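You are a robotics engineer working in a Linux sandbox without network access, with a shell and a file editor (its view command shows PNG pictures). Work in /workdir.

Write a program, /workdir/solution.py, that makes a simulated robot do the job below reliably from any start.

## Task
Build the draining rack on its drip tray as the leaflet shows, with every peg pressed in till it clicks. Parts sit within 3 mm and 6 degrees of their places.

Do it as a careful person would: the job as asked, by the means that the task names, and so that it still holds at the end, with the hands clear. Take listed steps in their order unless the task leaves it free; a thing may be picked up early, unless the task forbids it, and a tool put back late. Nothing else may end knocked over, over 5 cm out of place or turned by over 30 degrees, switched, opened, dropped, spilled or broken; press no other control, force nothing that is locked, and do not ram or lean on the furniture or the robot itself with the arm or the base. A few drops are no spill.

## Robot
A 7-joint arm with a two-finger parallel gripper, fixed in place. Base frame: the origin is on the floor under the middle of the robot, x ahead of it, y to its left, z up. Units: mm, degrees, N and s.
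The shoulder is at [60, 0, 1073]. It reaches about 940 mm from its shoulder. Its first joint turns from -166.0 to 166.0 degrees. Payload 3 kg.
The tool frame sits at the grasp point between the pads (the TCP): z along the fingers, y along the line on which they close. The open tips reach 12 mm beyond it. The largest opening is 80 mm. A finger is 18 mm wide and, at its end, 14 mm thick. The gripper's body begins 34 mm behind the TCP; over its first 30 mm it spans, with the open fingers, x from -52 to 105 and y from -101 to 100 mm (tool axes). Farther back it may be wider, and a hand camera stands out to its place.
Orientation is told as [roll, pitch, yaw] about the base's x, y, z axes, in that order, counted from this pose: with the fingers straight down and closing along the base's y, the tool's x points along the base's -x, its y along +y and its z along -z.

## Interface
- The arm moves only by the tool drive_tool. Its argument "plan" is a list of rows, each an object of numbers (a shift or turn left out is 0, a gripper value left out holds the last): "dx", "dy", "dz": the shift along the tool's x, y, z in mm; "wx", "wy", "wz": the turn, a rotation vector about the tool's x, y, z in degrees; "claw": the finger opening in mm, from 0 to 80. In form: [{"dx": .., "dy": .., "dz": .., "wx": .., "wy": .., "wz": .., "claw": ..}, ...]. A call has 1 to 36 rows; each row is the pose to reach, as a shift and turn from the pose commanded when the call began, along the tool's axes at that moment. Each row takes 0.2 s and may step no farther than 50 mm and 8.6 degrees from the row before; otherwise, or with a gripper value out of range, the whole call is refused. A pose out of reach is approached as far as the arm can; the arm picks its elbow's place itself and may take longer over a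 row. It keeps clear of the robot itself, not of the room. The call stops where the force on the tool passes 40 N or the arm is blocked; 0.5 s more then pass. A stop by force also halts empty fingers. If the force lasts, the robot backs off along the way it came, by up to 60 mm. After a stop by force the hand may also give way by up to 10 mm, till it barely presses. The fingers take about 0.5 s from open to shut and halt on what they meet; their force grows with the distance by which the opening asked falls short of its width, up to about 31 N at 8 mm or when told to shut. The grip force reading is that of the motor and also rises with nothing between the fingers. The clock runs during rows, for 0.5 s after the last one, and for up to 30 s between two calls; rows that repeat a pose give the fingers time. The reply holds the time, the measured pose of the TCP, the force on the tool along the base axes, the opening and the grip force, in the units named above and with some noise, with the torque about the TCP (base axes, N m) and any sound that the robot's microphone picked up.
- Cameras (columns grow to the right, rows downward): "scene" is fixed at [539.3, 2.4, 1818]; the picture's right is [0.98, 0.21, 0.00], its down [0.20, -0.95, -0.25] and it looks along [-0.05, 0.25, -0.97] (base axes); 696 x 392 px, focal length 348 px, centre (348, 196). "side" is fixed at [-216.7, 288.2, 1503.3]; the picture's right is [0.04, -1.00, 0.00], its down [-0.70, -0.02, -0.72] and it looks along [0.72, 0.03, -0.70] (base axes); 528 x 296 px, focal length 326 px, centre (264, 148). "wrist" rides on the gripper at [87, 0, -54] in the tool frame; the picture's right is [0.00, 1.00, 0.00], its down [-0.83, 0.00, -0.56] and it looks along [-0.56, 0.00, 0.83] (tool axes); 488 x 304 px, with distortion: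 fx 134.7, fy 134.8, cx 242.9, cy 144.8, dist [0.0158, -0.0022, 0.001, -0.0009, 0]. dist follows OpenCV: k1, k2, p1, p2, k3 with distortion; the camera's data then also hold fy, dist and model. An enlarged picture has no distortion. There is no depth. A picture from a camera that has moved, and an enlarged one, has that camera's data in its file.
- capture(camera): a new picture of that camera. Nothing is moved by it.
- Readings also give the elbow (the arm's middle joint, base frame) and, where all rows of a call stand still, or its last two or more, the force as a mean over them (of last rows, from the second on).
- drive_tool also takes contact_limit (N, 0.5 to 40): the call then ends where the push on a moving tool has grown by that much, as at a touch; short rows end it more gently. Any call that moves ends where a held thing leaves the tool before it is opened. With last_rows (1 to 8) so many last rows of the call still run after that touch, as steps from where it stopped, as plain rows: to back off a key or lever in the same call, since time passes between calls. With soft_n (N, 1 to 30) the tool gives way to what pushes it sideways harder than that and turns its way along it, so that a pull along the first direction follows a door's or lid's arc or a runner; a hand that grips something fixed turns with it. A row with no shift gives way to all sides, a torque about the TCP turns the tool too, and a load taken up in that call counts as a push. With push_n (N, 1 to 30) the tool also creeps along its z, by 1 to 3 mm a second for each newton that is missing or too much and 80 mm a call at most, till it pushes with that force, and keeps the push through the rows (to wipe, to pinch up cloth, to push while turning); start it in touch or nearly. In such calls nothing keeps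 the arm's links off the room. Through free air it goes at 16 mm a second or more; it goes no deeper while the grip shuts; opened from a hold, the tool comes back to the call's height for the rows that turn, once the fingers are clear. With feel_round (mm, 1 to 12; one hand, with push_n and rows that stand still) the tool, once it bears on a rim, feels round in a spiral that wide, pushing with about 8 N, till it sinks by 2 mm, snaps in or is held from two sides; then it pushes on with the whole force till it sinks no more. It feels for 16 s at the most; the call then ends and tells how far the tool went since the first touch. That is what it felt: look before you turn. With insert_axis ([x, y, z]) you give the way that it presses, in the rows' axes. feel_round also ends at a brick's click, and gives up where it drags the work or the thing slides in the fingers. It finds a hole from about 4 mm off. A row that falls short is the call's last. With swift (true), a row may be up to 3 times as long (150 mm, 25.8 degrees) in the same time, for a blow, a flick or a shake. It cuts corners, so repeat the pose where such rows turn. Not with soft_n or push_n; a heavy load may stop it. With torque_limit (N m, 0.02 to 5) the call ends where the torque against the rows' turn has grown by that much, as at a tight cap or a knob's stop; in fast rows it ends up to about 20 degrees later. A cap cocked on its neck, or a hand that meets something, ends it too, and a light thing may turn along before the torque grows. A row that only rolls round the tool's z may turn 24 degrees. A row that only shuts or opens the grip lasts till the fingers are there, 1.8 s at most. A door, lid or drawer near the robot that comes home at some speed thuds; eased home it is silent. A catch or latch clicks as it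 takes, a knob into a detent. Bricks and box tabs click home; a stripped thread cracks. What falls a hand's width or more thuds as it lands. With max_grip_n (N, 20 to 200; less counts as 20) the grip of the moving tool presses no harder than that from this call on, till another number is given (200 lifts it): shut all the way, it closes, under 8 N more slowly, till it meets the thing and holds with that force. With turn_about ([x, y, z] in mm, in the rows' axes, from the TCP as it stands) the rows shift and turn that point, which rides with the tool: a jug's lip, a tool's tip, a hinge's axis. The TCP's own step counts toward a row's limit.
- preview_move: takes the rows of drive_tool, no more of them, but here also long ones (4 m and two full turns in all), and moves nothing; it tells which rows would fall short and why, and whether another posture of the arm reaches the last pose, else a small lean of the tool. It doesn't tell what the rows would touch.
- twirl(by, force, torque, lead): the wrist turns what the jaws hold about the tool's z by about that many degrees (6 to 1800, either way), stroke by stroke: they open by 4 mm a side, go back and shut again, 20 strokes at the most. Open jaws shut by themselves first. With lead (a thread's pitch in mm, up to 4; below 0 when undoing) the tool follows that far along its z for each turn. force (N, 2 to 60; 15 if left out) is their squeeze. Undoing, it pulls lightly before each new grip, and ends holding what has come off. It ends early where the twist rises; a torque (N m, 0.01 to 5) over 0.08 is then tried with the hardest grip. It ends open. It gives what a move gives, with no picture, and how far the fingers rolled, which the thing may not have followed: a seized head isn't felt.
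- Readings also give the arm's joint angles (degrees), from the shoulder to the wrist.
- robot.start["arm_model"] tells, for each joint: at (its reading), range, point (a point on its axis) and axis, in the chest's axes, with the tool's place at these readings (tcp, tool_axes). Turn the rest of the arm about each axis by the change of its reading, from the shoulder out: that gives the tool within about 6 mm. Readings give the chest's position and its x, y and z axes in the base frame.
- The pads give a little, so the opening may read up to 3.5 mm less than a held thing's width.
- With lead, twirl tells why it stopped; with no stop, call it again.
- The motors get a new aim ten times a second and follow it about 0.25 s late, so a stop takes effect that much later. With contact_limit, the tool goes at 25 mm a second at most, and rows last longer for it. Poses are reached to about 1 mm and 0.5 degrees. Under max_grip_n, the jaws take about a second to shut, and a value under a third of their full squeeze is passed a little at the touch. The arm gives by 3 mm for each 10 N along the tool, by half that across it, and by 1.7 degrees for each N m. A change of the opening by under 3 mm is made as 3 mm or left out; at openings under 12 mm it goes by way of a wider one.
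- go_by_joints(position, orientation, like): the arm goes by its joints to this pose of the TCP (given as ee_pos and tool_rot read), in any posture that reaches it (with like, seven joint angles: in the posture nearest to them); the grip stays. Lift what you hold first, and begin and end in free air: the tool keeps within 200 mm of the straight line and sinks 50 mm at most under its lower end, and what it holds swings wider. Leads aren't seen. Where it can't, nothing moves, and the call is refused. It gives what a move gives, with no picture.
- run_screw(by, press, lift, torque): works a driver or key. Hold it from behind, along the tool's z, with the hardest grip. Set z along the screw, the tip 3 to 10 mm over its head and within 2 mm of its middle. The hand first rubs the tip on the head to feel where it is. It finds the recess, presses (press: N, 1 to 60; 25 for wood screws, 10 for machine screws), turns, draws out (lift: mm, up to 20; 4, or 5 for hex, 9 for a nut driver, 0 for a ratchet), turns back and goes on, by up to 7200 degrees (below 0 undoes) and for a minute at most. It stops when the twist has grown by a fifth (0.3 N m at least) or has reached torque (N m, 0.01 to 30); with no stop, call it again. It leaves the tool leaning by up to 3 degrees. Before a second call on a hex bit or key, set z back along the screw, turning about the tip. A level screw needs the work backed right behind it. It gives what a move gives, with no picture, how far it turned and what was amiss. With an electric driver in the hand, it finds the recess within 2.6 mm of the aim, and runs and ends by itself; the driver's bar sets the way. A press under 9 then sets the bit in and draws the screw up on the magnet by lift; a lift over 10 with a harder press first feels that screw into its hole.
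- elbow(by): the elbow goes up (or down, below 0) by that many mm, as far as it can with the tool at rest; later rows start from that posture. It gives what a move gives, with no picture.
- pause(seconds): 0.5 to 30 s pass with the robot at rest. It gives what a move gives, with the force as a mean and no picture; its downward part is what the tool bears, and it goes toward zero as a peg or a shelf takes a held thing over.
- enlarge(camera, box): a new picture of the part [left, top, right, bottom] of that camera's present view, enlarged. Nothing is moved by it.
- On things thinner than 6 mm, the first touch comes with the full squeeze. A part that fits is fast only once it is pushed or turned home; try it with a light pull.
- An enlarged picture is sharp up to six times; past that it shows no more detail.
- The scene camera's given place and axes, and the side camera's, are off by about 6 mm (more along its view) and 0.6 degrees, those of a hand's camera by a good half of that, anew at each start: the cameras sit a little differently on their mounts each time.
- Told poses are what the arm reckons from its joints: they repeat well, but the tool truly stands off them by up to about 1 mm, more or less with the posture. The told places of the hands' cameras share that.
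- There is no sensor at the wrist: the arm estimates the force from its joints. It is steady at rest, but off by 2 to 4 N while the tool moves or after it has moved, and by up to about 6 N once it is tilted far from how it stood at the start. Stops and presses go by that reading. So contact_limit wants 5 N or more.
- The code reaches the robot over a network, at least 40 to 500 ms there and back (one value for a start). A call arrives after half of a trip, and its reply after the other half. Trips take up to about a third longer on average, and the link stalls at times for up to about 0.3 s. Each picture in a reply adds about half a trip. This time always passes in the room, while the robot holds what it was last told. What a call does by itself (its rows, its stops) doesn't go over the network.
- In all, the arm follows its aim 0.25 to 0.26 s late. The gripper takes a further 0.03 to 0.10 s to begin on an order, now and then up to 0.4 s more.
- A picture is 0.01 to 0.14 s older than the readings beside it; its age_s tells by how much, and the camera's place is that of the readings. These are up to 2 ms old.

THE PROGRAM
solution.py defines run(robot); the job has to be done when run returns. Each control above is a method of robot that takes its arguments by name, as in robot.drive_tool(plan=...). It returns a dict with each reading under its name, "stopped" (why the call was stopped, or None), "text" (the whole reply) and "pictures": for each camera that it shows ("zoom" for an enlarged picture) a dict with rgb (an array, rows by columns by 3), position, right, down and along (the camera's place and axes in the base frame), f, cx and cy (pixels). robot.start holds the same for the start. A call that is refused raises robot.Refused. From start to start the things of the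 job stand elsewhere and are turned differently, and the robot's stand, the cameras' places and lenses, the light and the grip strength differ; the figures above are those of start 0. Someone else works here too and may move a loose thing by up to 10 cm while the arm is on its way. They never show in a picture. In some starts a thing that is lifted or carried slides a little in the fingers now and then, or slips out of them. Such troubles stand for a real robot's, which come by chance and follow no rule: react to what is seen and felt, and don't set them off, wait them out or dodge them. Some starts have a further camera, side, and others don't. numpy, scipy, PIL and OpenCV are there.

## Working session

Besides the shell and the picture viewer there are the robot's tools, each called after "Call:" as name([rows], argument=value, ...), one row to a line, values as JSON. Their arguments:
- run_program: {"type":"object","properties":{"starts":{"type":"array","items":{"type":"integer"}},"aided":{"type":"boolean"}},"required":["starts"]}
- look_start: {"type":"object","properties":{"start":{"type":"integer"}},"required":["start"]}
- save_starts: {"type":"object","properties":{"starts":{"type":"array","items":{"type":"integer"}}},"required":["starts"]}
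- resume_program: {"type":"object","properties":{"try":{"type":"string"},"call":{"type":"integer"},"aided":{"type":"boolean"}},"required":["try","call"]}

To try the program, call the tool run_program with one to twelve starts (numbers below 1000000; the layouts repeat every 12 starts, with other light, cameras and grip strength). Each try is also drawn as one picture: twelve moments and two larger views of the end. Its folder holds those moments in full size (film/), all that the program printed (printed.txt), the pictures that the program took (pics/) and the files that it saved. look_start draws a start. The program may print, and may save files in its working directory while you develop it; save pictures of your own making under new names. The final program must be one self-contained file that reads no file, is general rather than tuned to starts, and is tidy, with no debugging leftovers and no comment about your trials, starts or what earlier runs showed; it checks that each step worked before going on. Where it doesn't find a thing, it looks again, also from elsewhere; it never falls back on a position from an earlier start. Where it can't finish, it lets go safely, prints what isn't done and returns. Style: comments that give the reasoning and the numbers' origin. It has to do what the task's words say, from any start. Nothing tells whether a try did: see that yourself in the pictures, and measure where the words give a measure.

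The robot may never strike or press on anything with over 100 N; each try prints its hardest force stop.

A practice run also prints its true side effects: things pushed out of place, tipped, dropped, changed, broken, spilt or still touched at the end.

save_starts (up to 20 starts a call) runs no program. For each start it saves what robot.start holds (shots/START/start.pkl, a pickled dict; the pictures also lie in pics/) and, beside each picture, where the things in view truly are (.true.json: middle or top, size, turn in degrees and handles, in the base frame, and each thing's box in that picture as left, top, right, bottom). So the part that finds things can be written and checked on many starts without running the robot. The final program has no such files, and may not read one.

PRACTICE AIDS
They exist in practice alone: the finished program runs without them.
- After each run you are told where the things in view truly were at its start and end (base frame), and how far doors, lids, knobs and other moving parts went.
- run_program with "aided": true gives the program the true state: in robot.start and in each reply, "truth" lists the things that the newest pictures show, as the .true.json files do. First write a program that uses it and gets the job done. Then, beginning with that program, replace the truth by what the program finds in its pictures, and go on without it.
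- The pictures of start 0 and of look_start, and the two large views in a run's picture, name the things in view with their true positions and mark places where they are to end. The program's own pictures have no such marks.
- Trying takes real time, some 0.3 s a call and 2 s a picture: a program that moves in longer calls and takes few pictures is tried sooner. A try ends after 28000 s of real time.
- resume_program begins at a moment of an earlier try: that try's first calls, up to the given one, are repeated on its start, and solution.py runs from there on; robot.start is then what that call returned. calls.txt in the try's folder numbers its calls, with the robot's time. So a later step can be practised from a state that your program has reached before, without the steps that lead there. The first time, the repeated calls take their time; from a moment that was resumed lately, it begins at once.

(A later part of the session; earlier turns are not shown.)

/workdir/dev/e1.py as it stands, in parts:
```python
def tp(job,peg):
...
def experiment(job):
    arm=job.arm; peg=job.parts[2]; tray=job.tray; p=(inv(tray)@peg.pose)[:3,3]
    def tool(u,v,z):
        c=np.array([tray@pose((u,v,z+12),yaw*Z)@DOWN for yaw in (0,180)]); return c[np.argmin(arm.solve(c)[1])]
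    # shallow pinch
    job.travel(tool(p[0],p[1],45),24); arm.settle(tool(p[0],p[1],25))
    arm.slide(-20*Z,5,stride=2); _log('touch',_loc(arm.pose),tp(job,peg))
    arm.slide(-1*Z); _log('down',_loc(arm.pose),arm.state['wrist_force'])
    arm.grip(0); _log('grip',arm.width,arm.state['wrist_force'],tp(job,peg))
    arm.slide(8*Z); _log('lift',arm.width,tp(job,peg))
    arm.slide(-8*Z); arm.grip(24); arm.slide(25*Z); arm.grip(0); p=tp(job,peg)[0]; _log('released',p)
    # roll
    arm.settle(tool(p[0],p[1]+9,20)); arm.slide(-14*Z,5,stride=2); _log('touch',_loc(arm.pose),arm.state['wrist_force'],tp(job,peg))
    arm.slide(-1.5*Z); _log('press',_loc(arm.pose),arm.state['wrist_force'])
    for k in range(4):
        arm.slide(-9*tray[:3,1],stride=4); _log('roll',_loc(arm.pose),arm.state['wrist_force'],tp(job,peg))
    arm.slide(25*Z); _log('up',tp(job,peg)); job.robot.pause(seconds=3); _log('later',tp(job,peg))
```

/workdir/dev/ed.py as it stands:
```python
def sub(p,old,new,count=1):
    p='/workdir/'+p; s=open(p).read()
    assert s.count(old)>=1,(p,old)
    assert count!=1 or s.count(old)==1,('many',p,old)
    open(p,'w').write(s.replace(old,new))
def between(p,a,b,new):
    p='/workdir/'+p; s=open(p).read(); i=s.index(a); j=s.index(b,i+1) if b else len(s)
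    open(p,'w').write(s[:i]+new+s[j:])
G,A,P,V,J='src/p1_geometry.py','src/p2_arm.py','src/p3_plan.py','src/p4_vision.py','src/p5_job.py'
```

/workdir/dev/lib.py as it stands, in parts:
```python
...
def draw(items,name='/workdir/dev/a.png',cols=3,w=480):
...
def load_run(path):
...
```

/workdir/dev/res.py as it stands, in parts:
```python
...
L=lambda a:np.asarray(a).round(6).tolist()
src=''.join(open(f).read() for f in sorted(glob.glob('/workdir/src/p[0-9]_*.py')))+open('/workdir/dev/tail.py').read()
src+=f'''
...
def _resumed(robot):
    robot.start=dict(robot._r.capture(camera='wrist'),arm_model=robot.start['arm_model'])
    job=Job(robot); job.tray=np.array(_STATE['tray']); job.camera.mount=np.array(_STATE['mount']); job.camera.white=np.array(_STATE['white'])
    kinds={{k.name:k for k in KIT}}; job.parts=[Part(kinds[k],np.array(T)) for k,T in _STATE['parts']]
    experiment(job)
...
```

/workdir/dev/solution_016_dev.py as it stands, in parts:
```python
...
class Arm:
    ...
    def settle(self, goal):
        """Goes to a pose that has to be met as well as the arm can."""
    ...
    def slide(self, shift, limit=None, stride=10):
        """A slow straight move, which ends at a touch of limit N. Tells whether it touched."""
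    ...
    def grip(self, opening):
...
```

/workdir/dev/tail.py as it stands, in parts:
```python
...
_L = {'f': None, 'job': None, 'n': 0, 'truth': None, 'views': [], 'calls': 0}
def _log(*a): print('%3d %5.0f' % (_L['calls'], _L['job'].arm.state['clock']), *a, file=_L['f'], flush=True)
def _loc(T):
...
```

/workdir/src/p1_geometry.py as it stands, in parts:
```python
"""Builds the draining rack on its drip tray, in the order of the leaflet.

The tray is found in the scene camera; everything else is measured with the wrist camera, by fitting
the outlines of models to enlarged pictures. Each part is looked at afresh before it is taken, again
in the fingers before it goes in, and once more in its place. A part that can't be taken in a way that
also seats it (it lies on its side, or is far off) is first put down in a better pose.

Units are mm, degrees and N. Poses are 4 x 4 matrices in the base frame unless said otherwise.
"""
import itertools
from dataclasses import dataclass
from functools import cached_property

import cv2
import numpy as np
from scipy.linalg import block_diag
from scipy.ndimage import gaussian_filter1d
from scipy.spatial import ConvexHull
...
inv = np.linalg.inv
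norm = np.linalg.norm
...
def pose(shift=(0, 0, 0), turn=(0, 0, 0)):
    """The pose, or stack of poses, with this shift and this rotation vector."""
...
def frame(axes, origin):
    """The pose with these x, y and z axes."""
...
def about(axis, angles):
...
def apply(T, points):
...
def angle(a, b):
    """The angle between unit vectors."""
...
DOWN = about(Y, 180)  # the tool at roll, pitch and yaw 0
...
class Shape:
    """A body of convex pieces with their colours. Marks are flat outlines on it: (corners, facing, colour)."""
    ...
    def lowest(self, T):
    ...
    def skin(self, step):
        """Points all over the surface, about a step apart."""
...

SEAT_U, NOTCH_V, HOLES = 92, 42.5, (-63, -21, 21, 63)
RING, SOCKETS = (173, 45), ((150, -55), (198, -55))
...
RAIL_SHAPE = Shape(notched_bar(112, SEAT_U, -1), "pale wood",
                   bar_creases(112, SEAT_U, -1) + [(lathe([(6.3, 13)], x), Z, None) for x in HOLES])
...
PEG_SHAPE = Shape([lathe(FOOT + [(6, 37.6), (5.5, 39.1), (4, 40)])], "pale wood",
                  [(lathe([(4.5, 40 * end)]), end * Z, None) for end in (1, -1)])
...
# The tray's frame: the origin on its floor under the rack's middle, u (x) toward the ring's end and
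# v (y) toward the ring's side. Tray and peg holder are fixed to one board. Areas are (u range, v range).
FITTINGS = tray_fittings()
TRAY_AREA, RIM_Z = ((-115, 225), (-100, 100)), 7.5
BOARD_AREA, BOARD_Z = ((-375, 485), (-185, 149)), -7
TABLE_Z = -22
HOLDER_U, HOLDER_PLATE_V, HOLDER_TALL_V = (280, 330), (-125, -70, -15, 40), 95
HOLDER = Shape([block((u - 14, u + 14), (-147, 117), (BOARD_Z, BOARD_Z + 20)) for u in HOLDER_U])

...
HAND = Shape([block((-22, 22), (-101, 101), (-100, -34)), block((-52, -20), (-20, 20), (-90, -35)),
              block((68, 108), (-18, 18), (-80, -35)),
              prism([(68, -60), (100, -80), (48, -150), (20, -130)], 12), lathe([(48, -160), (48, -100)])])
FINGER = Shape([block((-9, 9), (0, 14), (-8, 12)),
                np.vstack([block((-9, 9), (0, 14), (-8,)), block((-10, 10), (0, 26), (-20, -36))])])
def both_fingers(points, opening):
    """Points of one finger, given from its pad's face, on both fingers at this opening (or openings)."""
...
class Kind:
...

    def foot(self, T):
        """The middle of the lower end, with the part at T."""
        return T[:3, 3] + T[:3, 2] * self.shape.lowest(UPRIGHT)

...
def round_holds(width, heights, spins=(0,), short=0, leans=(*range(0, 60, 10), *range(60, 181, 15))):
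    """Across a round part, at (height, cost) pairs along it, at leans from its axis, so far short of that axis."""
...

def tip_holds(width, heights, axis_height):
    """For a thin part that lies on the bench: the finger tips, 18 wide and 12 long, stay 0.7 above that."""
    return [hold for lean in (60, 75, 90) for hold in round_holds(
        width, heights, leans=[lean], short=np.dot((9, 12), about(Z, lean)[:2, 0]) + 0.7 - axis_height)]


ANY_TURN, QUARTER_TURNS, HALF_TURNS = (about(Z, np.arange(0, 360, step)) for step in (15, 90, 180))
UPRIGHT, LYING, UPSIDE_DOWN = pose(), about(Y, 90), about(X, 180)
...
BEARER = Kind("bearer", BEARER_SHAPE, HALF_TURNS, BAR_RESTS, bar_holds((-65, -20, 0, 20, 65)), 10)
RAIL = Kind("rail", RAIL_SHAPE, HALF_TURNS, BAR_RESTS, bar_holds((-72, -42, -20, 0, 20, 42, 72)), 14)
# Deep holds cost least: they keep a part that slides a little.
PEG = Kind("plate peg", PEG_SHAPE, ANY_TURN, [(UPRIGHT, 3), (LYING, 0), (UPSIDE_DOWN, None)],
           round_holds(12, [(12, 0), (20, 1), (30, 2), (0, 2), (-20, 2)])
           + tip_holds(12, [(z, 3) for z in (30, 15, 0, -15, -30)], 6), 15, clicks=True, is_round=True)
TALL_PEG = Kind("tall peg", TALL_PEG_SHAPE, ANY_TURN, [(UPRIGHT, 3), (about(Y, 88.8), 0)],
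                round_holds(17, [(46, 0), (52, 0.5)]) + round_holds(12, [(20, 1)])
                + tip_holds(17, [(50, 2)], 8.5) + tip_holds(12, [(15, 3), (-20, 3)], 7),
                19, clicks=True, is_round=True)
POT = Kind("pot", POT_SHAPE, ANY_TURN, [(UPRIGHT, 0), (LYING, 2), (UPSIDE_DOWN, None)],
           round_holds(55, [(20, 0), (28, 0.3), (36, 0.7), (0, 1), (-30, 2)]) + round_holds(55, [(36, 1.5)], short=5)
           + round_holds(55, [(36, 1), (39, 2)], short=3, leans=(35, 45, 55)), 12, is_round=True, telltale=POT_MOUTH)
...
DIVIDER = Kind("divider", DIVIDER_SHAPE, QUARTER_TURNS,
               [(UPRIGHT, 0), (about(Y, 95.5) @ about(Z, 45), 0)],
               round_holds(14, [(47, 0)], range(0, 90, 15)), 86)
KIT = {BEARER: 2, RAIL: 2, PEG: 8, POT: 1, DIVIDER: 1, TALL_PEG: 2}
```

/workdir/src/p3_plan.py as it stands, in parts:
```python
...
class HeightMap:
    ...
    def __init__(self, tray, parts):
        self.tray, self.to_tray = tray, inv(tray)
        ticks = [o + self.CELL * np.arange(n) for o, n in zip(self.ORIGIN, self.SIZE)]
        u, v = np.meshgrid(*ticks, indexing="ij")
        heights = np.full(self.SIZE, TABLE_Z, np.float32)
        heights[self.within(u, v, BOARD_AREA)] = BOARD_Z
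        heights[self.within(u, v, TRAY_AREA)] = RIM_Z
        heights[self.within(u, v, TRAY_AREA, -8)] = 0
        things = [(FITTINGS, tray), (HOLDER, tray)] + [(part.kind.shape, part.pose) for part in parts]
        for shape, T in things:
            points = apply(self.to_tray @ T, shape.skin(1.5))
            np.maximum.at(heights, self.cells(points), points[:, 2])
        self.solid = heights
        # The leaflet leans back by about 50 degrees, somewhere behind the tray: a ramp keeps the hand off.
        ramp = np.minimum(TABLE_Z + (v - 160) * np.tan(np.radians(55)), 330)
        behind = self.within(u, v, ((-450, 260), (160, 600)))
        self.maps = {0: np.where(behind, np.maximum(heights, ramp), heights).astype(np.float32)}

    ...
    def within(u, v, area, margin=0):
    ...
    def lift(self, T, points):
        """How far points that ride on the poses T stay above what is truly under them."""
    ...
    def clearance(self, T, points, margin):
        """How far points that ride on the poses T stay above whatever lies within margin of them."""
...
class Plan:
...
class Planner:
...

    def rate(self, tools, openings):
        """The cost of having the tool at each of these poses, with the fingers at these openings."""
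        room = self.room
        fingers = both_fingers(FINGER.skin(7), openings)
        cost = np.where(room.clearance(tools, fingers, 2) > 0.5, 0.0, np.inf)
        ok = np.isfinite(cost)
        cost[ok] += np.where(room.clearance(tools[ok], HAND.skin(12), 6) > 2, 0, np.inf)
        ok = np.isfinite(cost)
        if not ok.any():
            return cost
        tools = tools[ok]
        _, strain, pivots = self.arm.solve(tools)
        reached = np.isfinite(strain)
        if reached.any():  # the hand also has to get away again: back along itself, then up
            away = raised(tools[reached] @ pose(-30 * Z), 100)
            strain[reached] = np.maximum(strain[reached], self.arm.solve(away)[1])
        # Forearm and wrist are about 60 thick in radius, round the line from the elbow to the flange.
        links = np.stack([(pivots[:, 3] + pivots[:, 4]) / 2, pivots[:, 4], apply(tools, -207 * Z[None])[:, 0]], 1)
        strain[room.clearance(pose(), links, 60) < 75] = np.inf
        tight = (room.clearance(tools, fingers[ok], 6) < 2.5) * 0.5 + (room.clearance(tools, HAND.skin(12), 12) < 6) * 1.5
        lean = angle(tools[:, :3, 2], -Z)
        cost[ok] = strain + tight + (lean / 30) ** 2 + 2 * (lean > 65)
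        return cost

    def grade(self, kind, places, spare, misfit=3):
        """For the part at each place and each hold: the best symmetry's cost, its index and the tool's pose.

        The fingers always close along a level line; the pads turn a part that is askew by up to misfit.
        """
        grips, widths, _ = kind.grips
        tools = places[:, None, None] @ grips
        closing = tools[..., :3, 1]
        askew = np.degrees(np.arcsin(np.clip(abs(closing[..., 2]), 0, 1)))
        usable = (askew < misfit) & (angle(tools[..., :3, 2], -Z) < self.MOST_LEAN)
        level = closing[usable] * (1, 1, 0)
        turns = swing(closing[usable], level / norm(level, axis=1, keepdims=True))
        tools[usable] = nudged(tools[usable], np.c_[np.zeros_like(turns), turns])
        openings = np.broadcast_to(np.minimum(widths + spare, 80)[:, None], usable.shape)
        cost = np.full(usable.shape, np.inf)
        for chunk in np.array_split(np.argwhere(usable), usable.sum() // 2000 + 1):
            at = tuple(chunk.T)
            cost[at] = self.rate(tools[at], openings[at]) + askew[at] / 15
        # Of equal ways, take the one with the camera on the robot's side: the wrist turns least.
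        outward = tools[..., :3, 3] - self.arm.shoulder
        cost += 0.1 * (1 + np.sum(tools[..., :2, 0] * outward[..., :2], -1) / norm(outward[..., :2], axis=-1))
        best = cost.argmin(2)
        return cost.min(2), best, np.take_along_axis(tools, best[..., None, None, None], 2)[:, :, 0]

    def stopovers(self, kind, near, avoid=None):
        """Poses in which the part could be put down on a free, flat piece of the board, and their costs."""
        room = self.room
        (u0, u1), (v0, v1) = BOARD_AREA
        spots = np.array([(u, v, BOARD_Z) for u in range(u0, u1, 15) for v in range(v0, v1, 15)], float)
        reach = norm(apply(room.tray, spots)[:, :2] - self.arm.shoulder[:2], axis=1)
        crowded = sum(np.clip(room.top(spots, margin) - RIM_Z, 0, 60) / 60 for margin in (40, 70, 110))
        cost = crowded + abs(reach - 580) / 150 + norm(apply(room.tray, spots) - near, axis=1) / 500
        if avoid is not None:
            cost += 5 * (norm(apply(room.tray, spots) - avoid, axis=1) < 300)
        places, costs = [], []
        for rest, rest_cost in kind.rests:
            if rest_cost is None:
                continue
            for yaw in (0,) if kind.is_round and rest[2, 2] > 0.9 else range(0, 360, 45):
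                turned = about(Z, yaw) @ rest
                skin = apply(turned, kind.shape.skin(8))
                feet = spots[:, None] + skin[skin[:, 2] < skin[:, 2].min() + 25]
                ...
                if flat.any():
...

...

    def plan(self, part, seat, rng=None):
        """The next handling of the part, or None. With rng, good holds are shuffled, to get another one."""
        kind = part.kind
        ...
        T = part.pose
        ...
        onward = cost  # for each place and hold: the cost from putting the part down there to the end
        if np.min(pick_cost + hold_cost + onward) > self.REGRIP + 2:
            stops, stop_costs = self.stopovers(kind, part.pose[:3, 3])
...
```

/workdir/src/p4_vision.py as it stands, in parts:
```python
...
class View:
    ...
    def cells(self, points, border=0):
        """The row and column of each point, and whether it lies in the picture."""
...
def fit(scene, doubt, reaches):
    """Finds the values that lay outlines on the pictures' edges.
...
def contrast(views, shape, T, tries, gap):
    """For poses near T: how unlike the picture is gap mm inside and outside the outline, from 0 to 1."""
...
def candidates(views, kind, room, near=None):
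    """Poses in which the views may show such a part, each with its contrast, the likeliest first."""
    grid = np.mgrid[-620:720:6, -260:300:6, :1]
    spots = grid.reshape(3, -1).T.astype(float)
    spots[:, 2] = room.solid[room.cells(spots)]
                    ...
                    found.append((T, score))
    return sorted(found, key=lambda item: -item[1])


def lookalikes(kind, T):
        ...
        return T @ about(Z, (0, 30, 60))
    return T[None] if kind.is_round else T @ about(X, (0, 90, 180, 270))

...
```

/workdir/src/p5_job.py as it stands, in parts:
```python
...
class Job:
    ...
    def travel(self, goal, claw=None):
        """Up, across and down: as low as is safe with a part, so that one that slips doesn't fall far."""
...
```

Call:
resume_program(try="018_start3602", call=281, aided=true)

```text
start 3602: the program crashed; ended at 479 s after 1 calls; force stops 0; side effects: none; picture: runs/020_start3602/film.png
truly, at the start (base frame, mm): short bearer middle [396.0, 566.0, 758.0], turned 45.0 degrees; short bearer middle [357.0, 605.0, 758.0], turned 45.0 degrees; peg rail middle [332.0, 658.0, 758.0], turned 45.0 degrees; peg rail middle [233.0, 692.0, 758.0], turned -113.0 degrees; cutlery pot middle [938.0, 231.0, 790.0], turned 151.0 degrees; cutlery divider middle [797.0, 64.0, 799.0], turned -60.0 degrees; plate peg middle [643.0, 191.0, 785.0], turned -45.0 degrees; plate peg middle [682.0, 230.0, 785.0], turned -45.0 degrees; plate peg middle [721.0, 269.0, 785.0], turned -45.0 degrees; plate peg middle [760.0, 308.0, 785.0], turned -45.0 degrees; plate peg middle [679.0, 156.0, 785.0], turned -45.0 degrees; plate peg middle [718.0, 194.0, 785.0], turned -45.0 degrees; plate peg middle [757.0, 233.0, 785.0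], turned -45.0 degrees; plate peg middle [796.0, 272.0, 785.0], turned -45.0 degrees; tall glass peg middle [799.0, 346.0, 810.0], turned -45.0 degrees; tall glass peg middle [834.0, 311.0, 810.0], turned -45.0 degrees
truly, at the end (base frame, mm): short bearer middle [469.0, 543.0, 765.0], turned 45.0 degrees; short bearer middle [599.0, 412.0, 765.0], turned 45.0 degrees; peg rail middle [565.0, 507.0, 777.0], turned 135.0 degrees; peg rail middle [504.0, 448.0, 777.0], turned -45.0 degrees; cutlery pot middle [938.0, 231.0, 790.0], turned 151.0 degrees; cutlery divider middle [797.0, 64.0, 799.0], turned -60.0 degrees; plate peg middle [520.0, 551.0, 815.0], turned -12.0 degrees; plate peg middle [624.0, 515.0, 758.0], turned -135.0 degrees; plate peg middle [721.0, 269.0, 785.0], turned -45.0 degrees; plate peg middle [760.0, 308.0, 785.0], turned -45.0 degrees; plate peg middle [550.0, 522.0, 815.0], turned 31.0 degrees; plate peg middle [718.0, 194.0, 785.0], turned -45.0 degrees; plate peg middle [757.0, 233.0, 785.0], turned -45.0 degrees; plate peg middle [796.0, 272.0, 785.0], turned -45.0 degrees; tall glass peg middle [799.0, 346.0, 810.0], turned -45.0 degrees; tall glass peg middle [834.0, 311.0, 810.0], turned -45.0 degrees
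Traceback (most recent call last):
  File "solution.py", line 1788, in run
    try: _run(_Robot(robot))
         ~~~~^^^^^^^^^^^^^^^
  File "solution.py", line 1819, in _resumed
    job=Job(robot); job.tray=np.array(_STATE['tray']); job.camera.mount=np.array(_STATE['mount']); job.camera.white=np.array(_STATE['white'])
  File "solution.py", line 1783, in _job_init
    def _job_init(s, r): _ji(s, r); _L['job'] = s
                         ~~~^^^^^^
  File "solution.py", line 1179, in __init__
    self.robot, self.arm = robot, Arm(robot)
                                  ~~~^^^^^^^
  File "solution.py", line 323, in __init__
    chest = frame(robot.start["chest axes"], robot.start["chest position"])
                  ~~~~~~~~~~~^^^^^^^^^^^^^^
KeyError: 'chest axes'

During handling of the above exception, another exception occurred:

Traceback (most recent call last):
  File "solution.py", line 1789, in run
    except Exception: _log(_tb.format_exc()); raise
                      ~~~~^^^^^^^^^^^^^^^^^^
  File "solution.py", line 1693, in _log
    def _log(*a): print('%3d %5.0f' % (_L['calls'], _L['job'].arm.state['clock']), *a, file=_L['f'], flush=True)
                                                    ^^^^^^^^^^^^^
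AttributeError: 'NoneType' object has no attribute 'arm'

During handling of the above exception, another exception occurred:

Traceback (most recent call last):
  File "solution.py", line 1791, in run
    j = _L['job']; _log('END real %.0f s, cpu %.0f s' % (_tm.time() - t, _tm.process_time()))
                   ~~~~^^^^^^^^^^^^^^^^^^^^^^^^^^^^^^^^^^^^^^^^^^^^^^^^^^^^^^^^^^^^^^^^^^^^^^
  File "solution.py", line 1693, in _log
    def _log(*a): print('%3d %5.0f' % (_L['calls'], _L['job'].arm.state['clock']), *a, file=_L['f'], flush=True)
                                                    ^^^^^^^^^^^^^
AttributeError: 'NoneType' object has no attribute 'arm'
```

```bash
cd /workdir; cut -c1-190 runs/020_start3602/log.txt
```

```text
(no output)
```

```bash
cd /workdir; python3 - <<'E'
s=open('dev/res.py').read()
s=s.replace("robot.start=dict(robot._r.capture(camera='wrist'),arm_model=robot.start['arm_model'])","robot.start={{**robot.start,**robot._r.pause(seconds=0.5),'pictures':robot._r.capture(camera='wrist')['pictures']}}")
open('dev/res.py','w').write(s)
s=open('dev/tail.py').read()
s=s.replace("except Exception: _log(_tb.format_exc()); raise","except Exception: print(_tb.format_exc()[-400:]); print(_tb.format_exc(), file=_L['f'], flush=True)")
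open('dev/tail.py','w').write(s)
E
python3 dev/res.py 018_start3602 dev/e1.py && echo ok
```

```text
ok
```

Call:
resume_program(try="018_start3602", call=281, aided=true)

```text
start 3602: the program ran to its end; ended at 534 s after 34 calls; force stops 0; side effects: none; picture: runs/021_start3602/film.png
truly, at the start (base frame, mm): short bearer middle [396.0, 566.0, 758.0], turned 45.0 degrees; short bearer middle [357.0, 605.0, 758.0], turned 45.0 degrees; peg rail middle [332.0, 658.0, 758.0], turned 45.0 degrees; peg rail middle [233.0, 692.0, 758.0], turned -113.0 degrees; cutlery pot middle [938.0, 231.0, 790.0], turned 151.0 degrees; cutlery divider middle [797.0, 64.0, 799.0], turned -60.0 degrees; plate peg middle [643.0, 191.0, 785.0], turned -45.0 degrees; plate peg middle [682.0, 230.0, 785.0], turned -45.0 degrees; plate peg middle [721.0, 269.0, 785.0], turned -45.0 degrees; plate peg middle [760.0, 308.0, 785.0], turned -45.0 degrees; plate peg middle [679.0, 156.0, 785.0], turned -45.0 degrees; plate peg middle [718.0, 194.0, 785.0], turned -45.0 degrees; plate peg middle [757.0, 233.0, 785.0], turned -45.0 degrees; plate peg middle [796.0, 272.0, 785.0], turned -45.0 degrees; tall glass peg middle [799.0, 346.0, 810.0], turned -45.0 degrees; tall glass peg middle [834.0, 311.0, 810.0], turned -45.0 degrees
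truly, at the end (base frame, mm): short bearer middle [466.0, 539.0, 765.0], turned 45.0 degrees; short bearer middle [596.0, 409.0, 765.0], turned 45.0 degrees; peg rail middle [556.0, 500.0, 783.0], turned 132.0 degrees; peg rail middle [501.0, 445.0, 777.0], turned -45.0 degrees; cutlery pot middle [938.0, 230.0, 790.0], turned 151.0 degrees; cutlery divider middle [797.0, 64.0, 799.0], turned -59.0 degrees; plate peg middle [506.0, 542.0, 818.0], turned -16.0 degrees; plate peg middle [614.0, 505.0, 758.0], turned 50.0 degrees; plate peg middle [721.0, 269.0, 785.0], turned -45.0 degrees; plate peg middle [760.0, 308.0, 785.0], turned -45.0 degrees; plate peg middle [534.0, 510.0, 819.0], turned 28.0 degrees; plate peg middle [718.0, 194.0, 785.0], turned -45.0 degrees; plate peg middle [757.0, 233.0, 785.0], turned -45.0 degrees; plate peg middle [795.0, 272.0, 785.0], turned -45.0 degrees; tall glass peg middle [799.0, 346.0, 810.0], turned -45.0 degrees; tall glass peg middle [834.0, 311.0, 810.0], turned -45.0 degrees
```

```bash
cd /workdir; cut -c1-190 runs/021_start3602/log.txt
```

```text
  6   493 touch [37.9 91.5 17.5] up[-0.0, 0.0, -1.0] (array([35.9, 90.3,  7.4]), 90, -135.0)
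  7   495 down [37.6 91.3 16.3] up[-0.0, 0.0, -1.0] [-0.5, 0.4, 0.9]
  9   501 grip 14.5 [1.7, 2.2, 0.9] (array([35.9, 90.3,  9.4]), 88, -133.0)
 10   501        [] z 769.1 F [-0.4, 2.0, -7.2] w 14.5 []
 11   503 lift 14.5 (array([35.2, 88.2, 12.4]), 88, -133.0)
 12   503        [] z 770.9 F [-4.9, -3.9, 9.1] w 10.4 []
 16   510 released [36.6 85.4  7.4]
 18   513        ['contact_limit'] z 775.5 F [-0.5, 0.5, 1.7] w 0.0 ['TOUCH']
 19   515 touch [36.6 95.1 24.9] up[-0.0, 0.0, -1.0] [-0.5, 0.5, 1.7] (array([36.6, 85.4,  7.4]), 90, -135.0)
 20   517 press [36.6 95.  24.9] up[-0.0, 0.0, -1.0] [-1.3, 2.6, 4.7]
 22   519 roll [36.5 86.3 25.1] up[-0.0, 0.0, -1.0] [0.7, 2.2, 3.5] (array([37.3, 80.4,  7.4]), 90, -135.0)
 24   521 roll [36.5 77.6 24.9] up[-0.0, 0.01, -1.0] [0.5, 2.8, 4.2] (array([36.6, 79.7,  7.4]), 90, -134.0)
 26   524 roll [36.1 69.  25.7] up[-0.0, 0.0, -1.0] [3.2, 5.5, 4.4] (array([35.9, 79. ,  7.4]), 90, 50.0)
 27   524        [] z 780.9 F [12.0, 12.0, 6.9] w 0.0 []
 28   526 roll [36.4 63.3 30.3] up[-0.0, 0.01, -1.0] [12.0, 12.0, 6.9] (array([35.9, 77.6,  7.4]), 90, 50.0)
 30   528 up (array([35.9, 76.2,  7.4]), 90, 50.0)
 32   528 later (array([35.9, 76.2,  7.4]), 90, 50.0)
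 32   528 END real 27 s, cpu 1 s
```

```bash
cd /workdir; python3 - <<'E'
s=open('dev/e1.py').read()
s=s[:s.index("    # shallow pinch")]+'''
    job.travel(tool(p[0],87,45),20)
    for dz in (0,1.5):
        arm.settle(tool(p[0],87,25))
        arm.slide(-20*Z,5,stride=2); _log('touch',_loc(arm.pose),arm.state['wrist_force'],tp(job,peg))
        arm.slide((dz-1)*Z); _log('down',_loc(arm.pose),arm.state['wrist_force'])
        arm.grip(0); _log('grip',arm.width,arm.state['wrist_force'],tp(job,peg))
        arm.slide(10*Z); _log('lift',arm.width,tp(job,peg)); job.robot.pause(seconds=3); _log('later',arm.width,tp(job,peg))
        arm.slide(-9*Z); arm.grip(20); arm.slide(20*Z); p=tp(job,peg)[0]; _log('released',p)
'''
open('dev/e1.py','w').write(s)
E
python3 dev/res.py 018_start3602 dev/e1.py && echo ok
```

```text
ok
```

Call:
resume_program(try="018_start3602", call=281, aided=true)

```text
start 3602: the program ran to its end; ended at 531 s after 33 calls; force stops 0; side effects: none; picture: runs/022_start3602/film.png
truly, at the start (base frame, mm): short bearer middle [396.0, 566.0, 758.0], turned 45.0 degrees; short bearer middle [357.0, 605.0, 758.0], turned 45.0 degrees; peg rail middle [332.0, 658.0, 758.0], turned 45.0 degrees; peg rail middle [233.0, 692.0, 758.0], turned -113.0 degrees; cutlery pot middle [938.0, 231.0, 790.0], turned 151.0 degrees; cutlery divider middle [797.0, 64.0, 799.0], turned -60.0 degrees; plate peg middle [643.0, 191.0, 785.0], turned -45.0 degrees; plate peg middle [682.0, 230.0, 785.0], turned -45.0 degrees; plate peg middle [721.0, 269.0, 785.0], turned -45.0 degrees; plate peg middle [760.0, 308.0, 785.0], turned -45.0 degrees; plate peg middle [679.0, 156.0, 785.0], turned -45.0 degrees; plate peg middle [718.0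, 194.0, 785.0], turned -45.0 degrees; plate peg middle [757.0, 233.0, 785.0], turned -45.0 degrees; plate peg middle [796.0, 272.0, 785.0], turned -45.0 degrees; tall glass peg middle [799.0, 346.0, 810.0], turned -45.0 degrees; tall glass peg middle [834.0, 311.0, 810.0], turned -45.0 degrees
truly, at the end (base frame, mm): short bearer middle [469.0, 543.0, 765.0], turned 45.0 degrees; short bearer middle [599.0, 412.0, 765.0], turned 45.0 degrees; peg rail middle [565.0, 507.0, 777.0], turned 135.0 degrees; peg rail middle [504.0, 448.0, 777.0], turned -45.0 degrees; cutlery pot middle [938.0, 231.0, 790.0], turned 151.0 degrees; cutlery divider middle [797.0, 64.0, 799.0], turned -60.0 degrees; plate peg middle [520.0, 551.0, 815.0], turned -12.0 degrees; plate peg middle [623.0, 514.0, 758.0], turned 44.0 degrees; plate peg middle [721.0, 269.0, 785.0], turned -45.0 degrees; plate peg middle [760.0, 308.0, 785.0], turned -45.0 degrees; plate peg middle [550.0, 522.0, 815.0], turned 31.0 degrees; plate peg middle [718.0, 194.0, 785.0], turned -45.0 degrees; plate peg middle [757.0, 233.0, 785.0], turned -45.0 degrees; plate peg middle [796.0, 272.0, 785.0], turned -45.0 degrees; tall glass peg middle [799.0, 346.0, 810.0], turned -45.0 degrees; tall glass peg middle [834.0, 311.0, 810.0], turned -45.0 degrees
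```

```bash
cd /workdir; cut -c1-190 runs/022_start3602/log.txt
```

```text
  5   489        ['contact_limit'] z 770.9 F [0.4, 0.1, 2.1] w 19.7 ['TOUCH']
  6   492 touch [37.6 87.4 20.3] up[0.0, 0.0, -1.0] [0.4, 0.1, 2.1] (array([35.9, 90.3,  7.4]), 90, -135.0)
  7   494 down [37.5 87.4 20.3] up[0.0, 0.0, -1.0] [-0.1, -0.2, 4.0]
  9   496 grip 10.4 [1.7, 1.6, 3.0] (array([35.9, 87.5,  9.4]), 90, 45.0)
 11   498 lift 10.4 (array([35.9, 87.5, 18.4]), 90, 43.0)
 13   498 later 10.4 (array([35.9, 87.5, 18.4]), 90, 43.0)
 17   508 released [35.9 88.9  7.4]
 19   510        ['contact_limit'] z 771.0 F [0.8, -1.1, 1.4] w 20.4 ['TOUCH']
 20   514 touch [35.4 87.3 20.4] up[-0.0, 0.0, -1.0] [0.8, -1.1, 1.4] (array([35.9, 88.9,  7.4]), 90, 45.0)
 21   516 down [36.2 86.6 20.6] up[0.0, 0.0, -1.0] [0.4, -0.4, 2.6]
 22   516        [] z 775.5 F [-0.6, 0.7, 7.6] w 0.0 []
 23   517 grip 0.0 [-0.6, 0.7, 7.6] (array([35.9, 86.1,  7.4]), 90, 44.0)
 25   520 lift 0.0 (array([35.9, 87.5,  7.4]), 90, 44.0)
 27   520 later 0.0 (array([35.9, 87.5,  7.4]), 90, 44.0)
 28   520        [] z 775.4 F [-0.5, -1.2, 6.3] w 0.0 []
 31   530 released [35.9 88.9  7.4]
 31   530 END real 20 s, cpu 1 s
```

```bash
cd /workdir/dev
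python3 - <<'E'
from lib import *
V,D=load_run('018_start3604'); tray=D['tray']
cs=[c for c in V if 395<c<416]; print(cs)
items=[(V[c],[(HOLDER,tray)] if k%2 else [],c) for k,c in enumerate(cs[:6])]
draw(items,cols=3,w=520)
E
```

```text
[397, 399, 401, 404, 408, 409, 412, 414, 415]
```

View /workdir/dev/a.png

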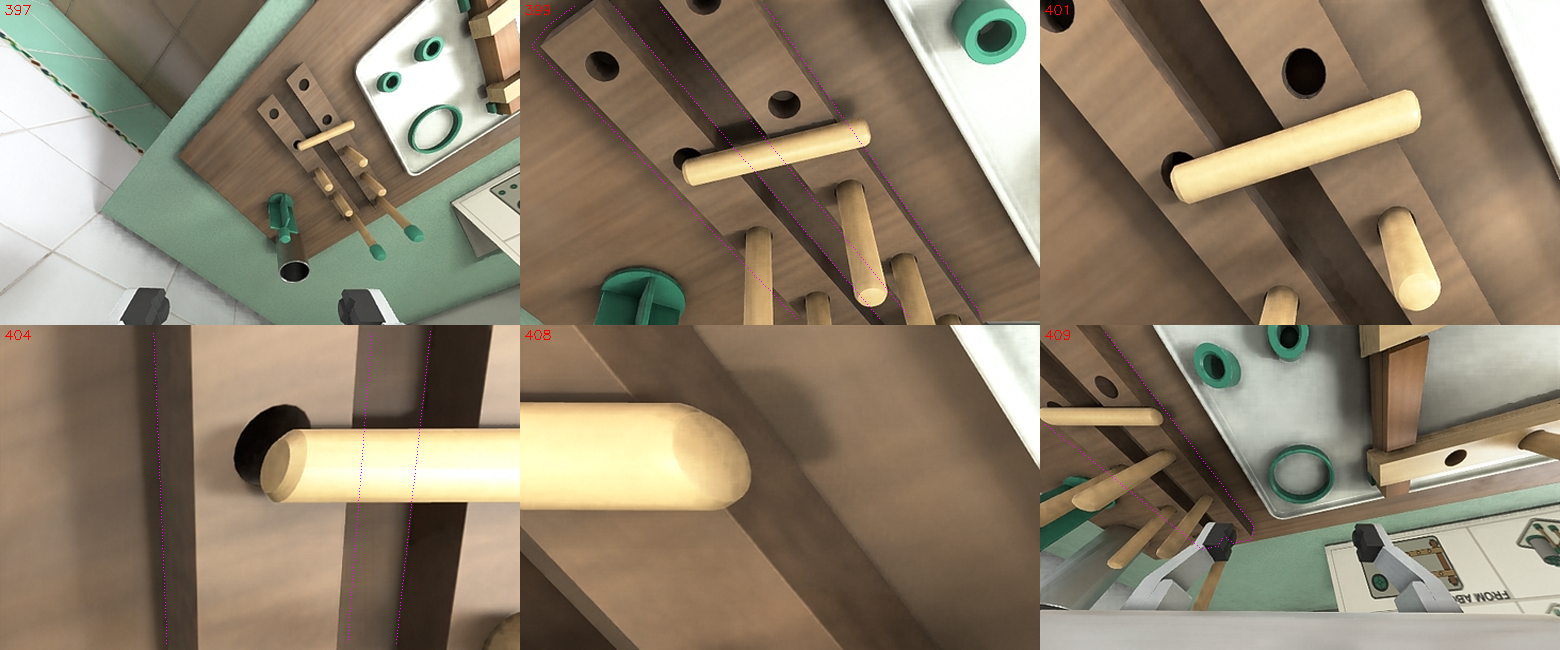

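```bash
cd /workdir/dev; python3 - <<'E'
from lib import *
for run in ('018_start3604','018_start3600','018_start3609','018_start3602'):
    V,D=load_run(run); tray=D['tray']
    vs=[]
    for c,v in V.items():
        p=apply(inv(v.pose)@tray,np.array([[305,-70,9.]]))
        if v.cells(p)[1][0] and p[0,2]<230 and v.opening>60: vs.append(v)
    vs=vs[:14]
    def sh(corners,facing): return Shape([],None,[(np.array(corners,float),facing,None)])
    edges_=[sh([(u,-135,9),(u,100,9)],Z) for u in (266,294,316,344)]+[sh([(u-10,-147,9),(u+10,-147,9)],Z) for u in HOLDER_U]
    def scene(x):
        out=[]
        for v in vs:
            c=inv(v.pose)@tray
            out+=[(v,e,c@pose((x[1+k] if k<4 else 0,0 if k<4 else x[5],x[0]))) for k,e in enumerate(edges_)]
        return out
    m=fit(scene,[3]*6,(4,3,2,1.5,1)); print(run,len(vs),m.values,m.support)
E
```

```text
018_start3604 14 [ 0.05 -0.   -0.13 -0.02 -0.2   2.6 ] 0.9046429
018_start3600 9 [-1.21  0.59  0.72  0.76  0.85  0.1 ] 0.9373275
018_start3609 14 [0.04 0.15 0.23 0.15 0.18 0.38] 0.91580874
018_start3602 7 [ 0.31 -0.17  0.1  -0.15 -0.02  0.75] 0.8708249
```

```bash
cd /workdir; mkdir -p bak/src_018 && cp src/* dev/tail.py bak/src_018/; cd dev; python3 - <<'E'
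from ed import *
# ---- geometry
between(G,'"""Builds the draining','import cv2','''"""Builds the draining rack on its drip tray, in the order of the leaflet.

The tray is found in the scene camera; everything else is measured with the wrist camera, by fitting
the outlines of models to enlarged pictures. Each part is looked at afresh before it is taken, and again
in the fingers before it goes in. A peg is in when it is heard to click, any other part when it is seen
in its place. A part that can't be taken in a way that also seats it (it lies on its side, or is far
off) is first put down in a better pose; what keeps the hand from a part is put aside, and back later.

Units are mm, degrees and N. Poses are 4 x 4 matrices in the base frame unless said otherwise.
"""
import itertools
from collections import Counter
from contextlib import suppress
from dataclasses import dataclass
from functools import cached_property

''')
sub(G,'''# v (y) toward the ring's side. Tray and peg holder are fixed to one board. Areas are (u range, v range).''',
'''# v (y) toward the ring's side. The tray stands loose on the board that bears the peg holder, on a table.
# Areas are (u range, v range).''')
sub(G,'TABLE_Z = -22\n','TABLE_AREA, TABLE_Z = ((-565, 680), (-220, 300)), -22  # as far as a part may lie on it\n')
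sub(G,'(-147, 117), (BOARD_Z, BOARD_Z + 20))','(-146, 116), (BOARD_Z, BOARD_Z + 16))')
between(G,'def tip_holds','ANY_TURN, QUARTER','''def tip_holds(width, heights, axis_height, leans=(60, 75, 90)):
    """For a thin part that lies on the bench: the finger tips, 18 wide and 12 long, stay 0.7 above that."""
    return [hold for lean in leans for hold in round_holds(
        width, heights, leans=[lean], short=np.dot((9, 12), about(Z, lean)[:2, 0]) + 0.7 - axis_height)]


def pegged_rail(count):
    """A rail with its first pegs in. They keep the hand off its middle, but then one of them is a handle."""
    pegs = [pose((x, 0, PEG_IN_RAIL)) for x in HOLES[:count]]
    shape = Shape(RAIL_SHAPE.pieces + [apply(T, PEG_SHAPE.pieces[0].clip((-6, -6, -25), None)) for T in pegs],
                  "pale wood", RAIL_SHAPE.marks[:len(RAIL_SHAPE.marks) - len(HOLES)])
    handles = round_holds(12, [(16, 0.5)], spins=(0, 180), leans=(0, 15, 30, 45))
    return Kind("rail", shape, pose()[None], [(UPRIGHT, 0), (about(X, 90), 3), (about(X, -90), 3)],
                RAIL.holds + [(T @ tool, width, cost) for T in pegs[1:3] for tool, width, cost in handles], RAIL.entry)


''')
sub(G,'SEAT_U, NOTCH_V, HOLES = 92, 42.5, (-63, -21, 21, 63)','SEAT_U, NOTCH_V, HOLES, PEG_IN_RAIL = 92, 42.5, (-63, -21, 21, 63), 38')
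sub(G,'''# Deep holds cost least: they keep a part that slides a little.
''','''RAILS = [RAIL] + [pegged_rail(count) for count in (1, 2, 3, 4)]
# Deep holds cost least: they keep a part that slides a little. A peg that lies along the tray's low rim
# can just be pinched with one finger resting on that rim.
''')
sub(G,'''           + tip_holds(12, [(z, 3) for z in (30, 15, 0, -15, -30)], 6), 15, clicks=True, is_round=True)''',
'''           + tip_holds(12, [(z, 3) for z in (30, 15, 0, -15, -30)], 6)
           + tip_holds(12, [(z, 6) for z in (25, 12, 0, -12, -25)], 6 - RIM_Z, leans=[90]),
           15, clicks=True, is_round=True)''')
sub(G,'''tip_holds(12, [(15, 3), (-20, 3)], 7),''','''tip_holds(12, [(15, 3), (-20, 3), (-50, 5)], 7),''')
sub(G,'KIT = {BEARER: 2, RAIL: 2, PEG: 8, POT: 1, DIVIDER: 1, TALL_PEG: 2}\n','')
sub(G,'''    def foot(self, T):''','''    def on_rim(self, tools):
        """Which of these holds keep the finger tips short of a round part's axis."""
        return self.is_round & (norm(tools[..., :2, 3], axis=-1) > 12)

    def foot(self, T):''')
# ---- planner
sub(P,'''        heights[self.within(u, v, TRAY_AREA, -8)] = 0''','''        heights[self.within(u, v, TRAY_AREA, -4)] = 0''')
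between(P,'    def rate(self','        ok = np.isfinite(cost)\n        cost[ok] +=','''    def rate(self, tools, openings, margin=2):
        """The cost of having the tool at each of these poses, with the fingers at these openings."""
        room = self.room
        fingers = both_fingers(FINGER.skin(7), openings)
        cost = np.where(room.clearance(tools, fingers, margin) > 0.5, 0.0, np.inf)
''')
sub(P,'''        tight = (room.clearance(tools, fingers[ok], 6) < 2.5) * 0.5 + (room.clearance(tools, HAND.skin(12), 12) < 6) * 1.5
''','''        tight = (0.5 * (room.clearance(tools, fingers[ok], margin + 4) < 2.5)
                 + 1.5 * (room.clearance(tools, HAND.skin(12), 12) < 6))
''')
sub(P,'def grade(self, kind, places, spare, misfit=3):','def grade(self, kind, places, spare, misfit=3, aside=0):')
sub(P,'''        tools = places[:, None, None] @ grips
''','''        tools = places[:, None, None] @ grips @ pose(aside * Y)
''')
sub(P,'''        if avoid is not None:
            cost += 5 * (norm(apply(room.tray, spots) - avoid, axis=1) < 300)
''','''        for point in avoid:
            cost += np.maximum(0, 250 - norm(apply(room.tray, spots) - point, axis=1)) / 20
''')
sub(P,'def stopovers(self, kind, near, avoid=None):','def stopovers(self, kind, near, avoid=()):')
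between(P,'    def plan(self, part',None,'''    def picks(self, kind, T):
        """For each hold of a part at T: the cost of taking it so, the tool's pose and the fingers' opening."""
        if kind.is_round:  # count its turns from a level line: across the arm's reach, or across itself
            level = np.cross(Z, T[:3, 3] - self.arm.shoulder if abs(T[2, 2]) > 0.995 else T[:3, 2])
            level = np.cross(np.cross(T[:3, 2], level), T[:3, 2])
            level /= norm(level)
            T = frame([np.cross(level, T[:3, 2]), level, T[:3, 2]], T[:3, 3])
        grips, widths, _ = kind.grips
        # Open wide where there is room, as that forgives an error in the part's place. Where there is
        # little, a lying peg may be taken off centre: it rolls to the middle as the fingers close.
        ways = [(24, 0, 0), (10, 0, 0.7)] + [(8, 4, 2), (8, -4, 2)] * int(kind.clicks and abs(T[2, 2]) < 0.2)
        options = []
        for spare, aside, penalty in ways:
            (cost,), _, (tools,) = self.grade(kind, T[None], spare, 25, aside)
            openings = np.minimum(widths + spare, 80)
            adrift = self.room.lift(tools, both_fingers(FINGER.skin(7), openings)) > 1.5
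            options.append((np.where(kind.on_rim(grips[:, 0]) & adrift, np.inf, cost + penalty), tools, openings))
        costs, tools, openings = (np.array(column) for column in zip(*options))
        best = costs.argmin(0), np.arange(len(widths))
        return costs[best], tools[best], openings[best]

    def plan(self, part, seat, avoid=(), rng=None):
        """The next handling of a part, or None. With no seat it is put aside, away from the points to avoid.

        With rng, good holds are shuffled, to get another one.
        """
        kind = part.kind
        grips, widths, hold_cost = kind.grips
        if rng is not None:
            hold_cost = hold_cost + rng.uniform(0, 1.5, len(hold_cost))
        pick_cost, picks, openings = self.picks(kind, part.pose)
        if np.isinf(pick_cost.min()):
            return None
        # For each place and hold, onward is the cost from putting the part down there to the end.
        places, symmetry = pose()[None], np.zeros((1, len(widths)), int)
        onward = direct = np.full(symmetry.shape, np.inf)
        if seat is not None:
            places = seat[None]
            direct, symmetry, tools = self.grade(kind, places, self.RELEASE)
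            lean = angle(tools[..., :3, 2], -Z)
            direct += np.where(kind.clicks & (lean > self.PRESS_LEAN), self.REGRIP - 1,
                               2 * (lean / 30) ** 2 + hold_cost)  # seating wants a straight, firm hold
        if np.min(pick_cost + hold_cost + onward) > self.REGRIP + 2:
            stops, stop_costs = self.stopovers(kind, part.pose[:3, 3], avoid)
            if len(stops):
                stop_cost, stop_symmetry, _ = self.grade(kind, stops, 24)
                for _ in range(3):  # a bar on its side may need three: into the open, on end, upright
                    remaining = 0 if seat is None else (stop_cost + hold_cost + onward.min(0)).min(1)
                    onward = np.vstack([direct, stop_cost + (stop_costs + remaining)[:, None]])
                places, symmetry = np.vstack([places, stops]), np.vstack([symmetry, stop_symmetry])
        total = pick_cost + hold_cost + onward
        if np.isinf(total.min()):
            return None
        place, hold = np.unravel_index(total.argmin(), total.shape)
        return Plan(pick=picks[hold], opening=openings[hold], width=widths[hold],
                    in_hand=inv(grips[hold, symmetry[place, hold]]), target=places[place], final=place == 0)

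    def shove(self, part):
        """For a peg that lies along a wall: a start for the shut fingers behind its end, and the shift that
        pushes it lengthwise to where it can be taken. None if there is no such stroke."""
        kind, T, room = part.kind, part.pose, self.room
        if not kind.clicks or abs(T[2, 2]) > 0.1:
            return None
        half, axis = -kind.shape.lowest(UPRIGHT), T[:3, 2] * (1, 1, 0) / norm(T[:2, 2])
        core = np.outer(np.linspace(-half, half, 40), Z)
        strokes = []
        for way in (axis, -axis):
            for length in range(15, 300, 15):
                moved = pose(length * way) @ T
                if not 3 < room.lift(moved, core) < 10:  # it would run into something, or off an edge
                    break
                if np.isfinite(self.picks(kind, moved)[0].min()):
                    # The shut tips are 28 long along the way; they start 4 behind it and 4 over the bench.
                    behind = frame([np.cross(way, Z), way, Z], T[:3, 3] - (half + 18) * way + 10 * Z)
                    starts = (behind @ pose(np.outer(np.arange(-6, 7), X))[:, None] @ HALF_TURNS @ DOWN)
                    starts, shift = starts.reshape(-1, 4, 4), (length + 10) * way
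                    costs = np.max([self.rate(pose(share * shift) @ starts, np.zeros(len(starts)), margin=0)
                                    for share in np.linspace(0, 1, length // 15 + 2)], axis=0)
                    costs += norm((starts - behind)[:, :3, 3], axis=1) / 20 + length / 100
                    costs += room.clearance(starts, both_fingers(FINGER.skin(7), 0), 2) < 0.5
                    strokes.append((costs.min(), starts[costs.argmin()], shift))
                    break
        cost, *stroke = min(strokes, key=lambda item: item[0], default=(np.inf,))
        return stroke if np.isfinite(cost) else None
''')
sub(P,'''        if np.min(pick_cost + hold_cost + onward) > self.REGRIP + 2:''','''        if np.min(pick_cost + hold_cost + direct) > self.REGRIP + 2:''')
sub(P,'''        onward = direct = np.full(symmetry.shape, np.inf)
''','''        direct = np.full(symmetry.shape, np.inf)
''')
sub(P,'''  # seating wants a straight, firm hold
''','''  # seating wants a straight, firm hold
        onward = direct
''')
# ---- vision
sub(V,'''    grid = np.mgrid[-620:720:6, -260:300:6, :1]
''','''    grid = np.mgrid[slice(*TABLE_AREA[0], 6), slice(*TABLE_AREA[1], 6), :1]
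''')
sub(V,'''each with its contrast, the likeliest first."""''','''each with its contrast."""''')
sub(V,'''    return sorted(found, key=lambda item: -item[1])
''','''    return found
''')
sub(V,'''    return T[None] if kind.is_round else T @ about(X, (0, 90, 180, 270))''','''    return T @ about(X, (0, 90, 180, 270)) if kind in (BEARER, RAIL) else T[None]''')
E
grep -n "onward" ../src/p3_plan.py
```

```text
215:        # For each place and hold, onward is the cost from putting the part down there to the end.
224:        onward = direct
230:                    remaining = 0 if seat is None else (stop_cost + hold_cost + onward.min(0)).min(1)
231:                    onward = np.vstack([direct, stop_cost + (stop_costs + remaining)[:, None]])
233:        total = pick_cost + hold_cost + onward
```

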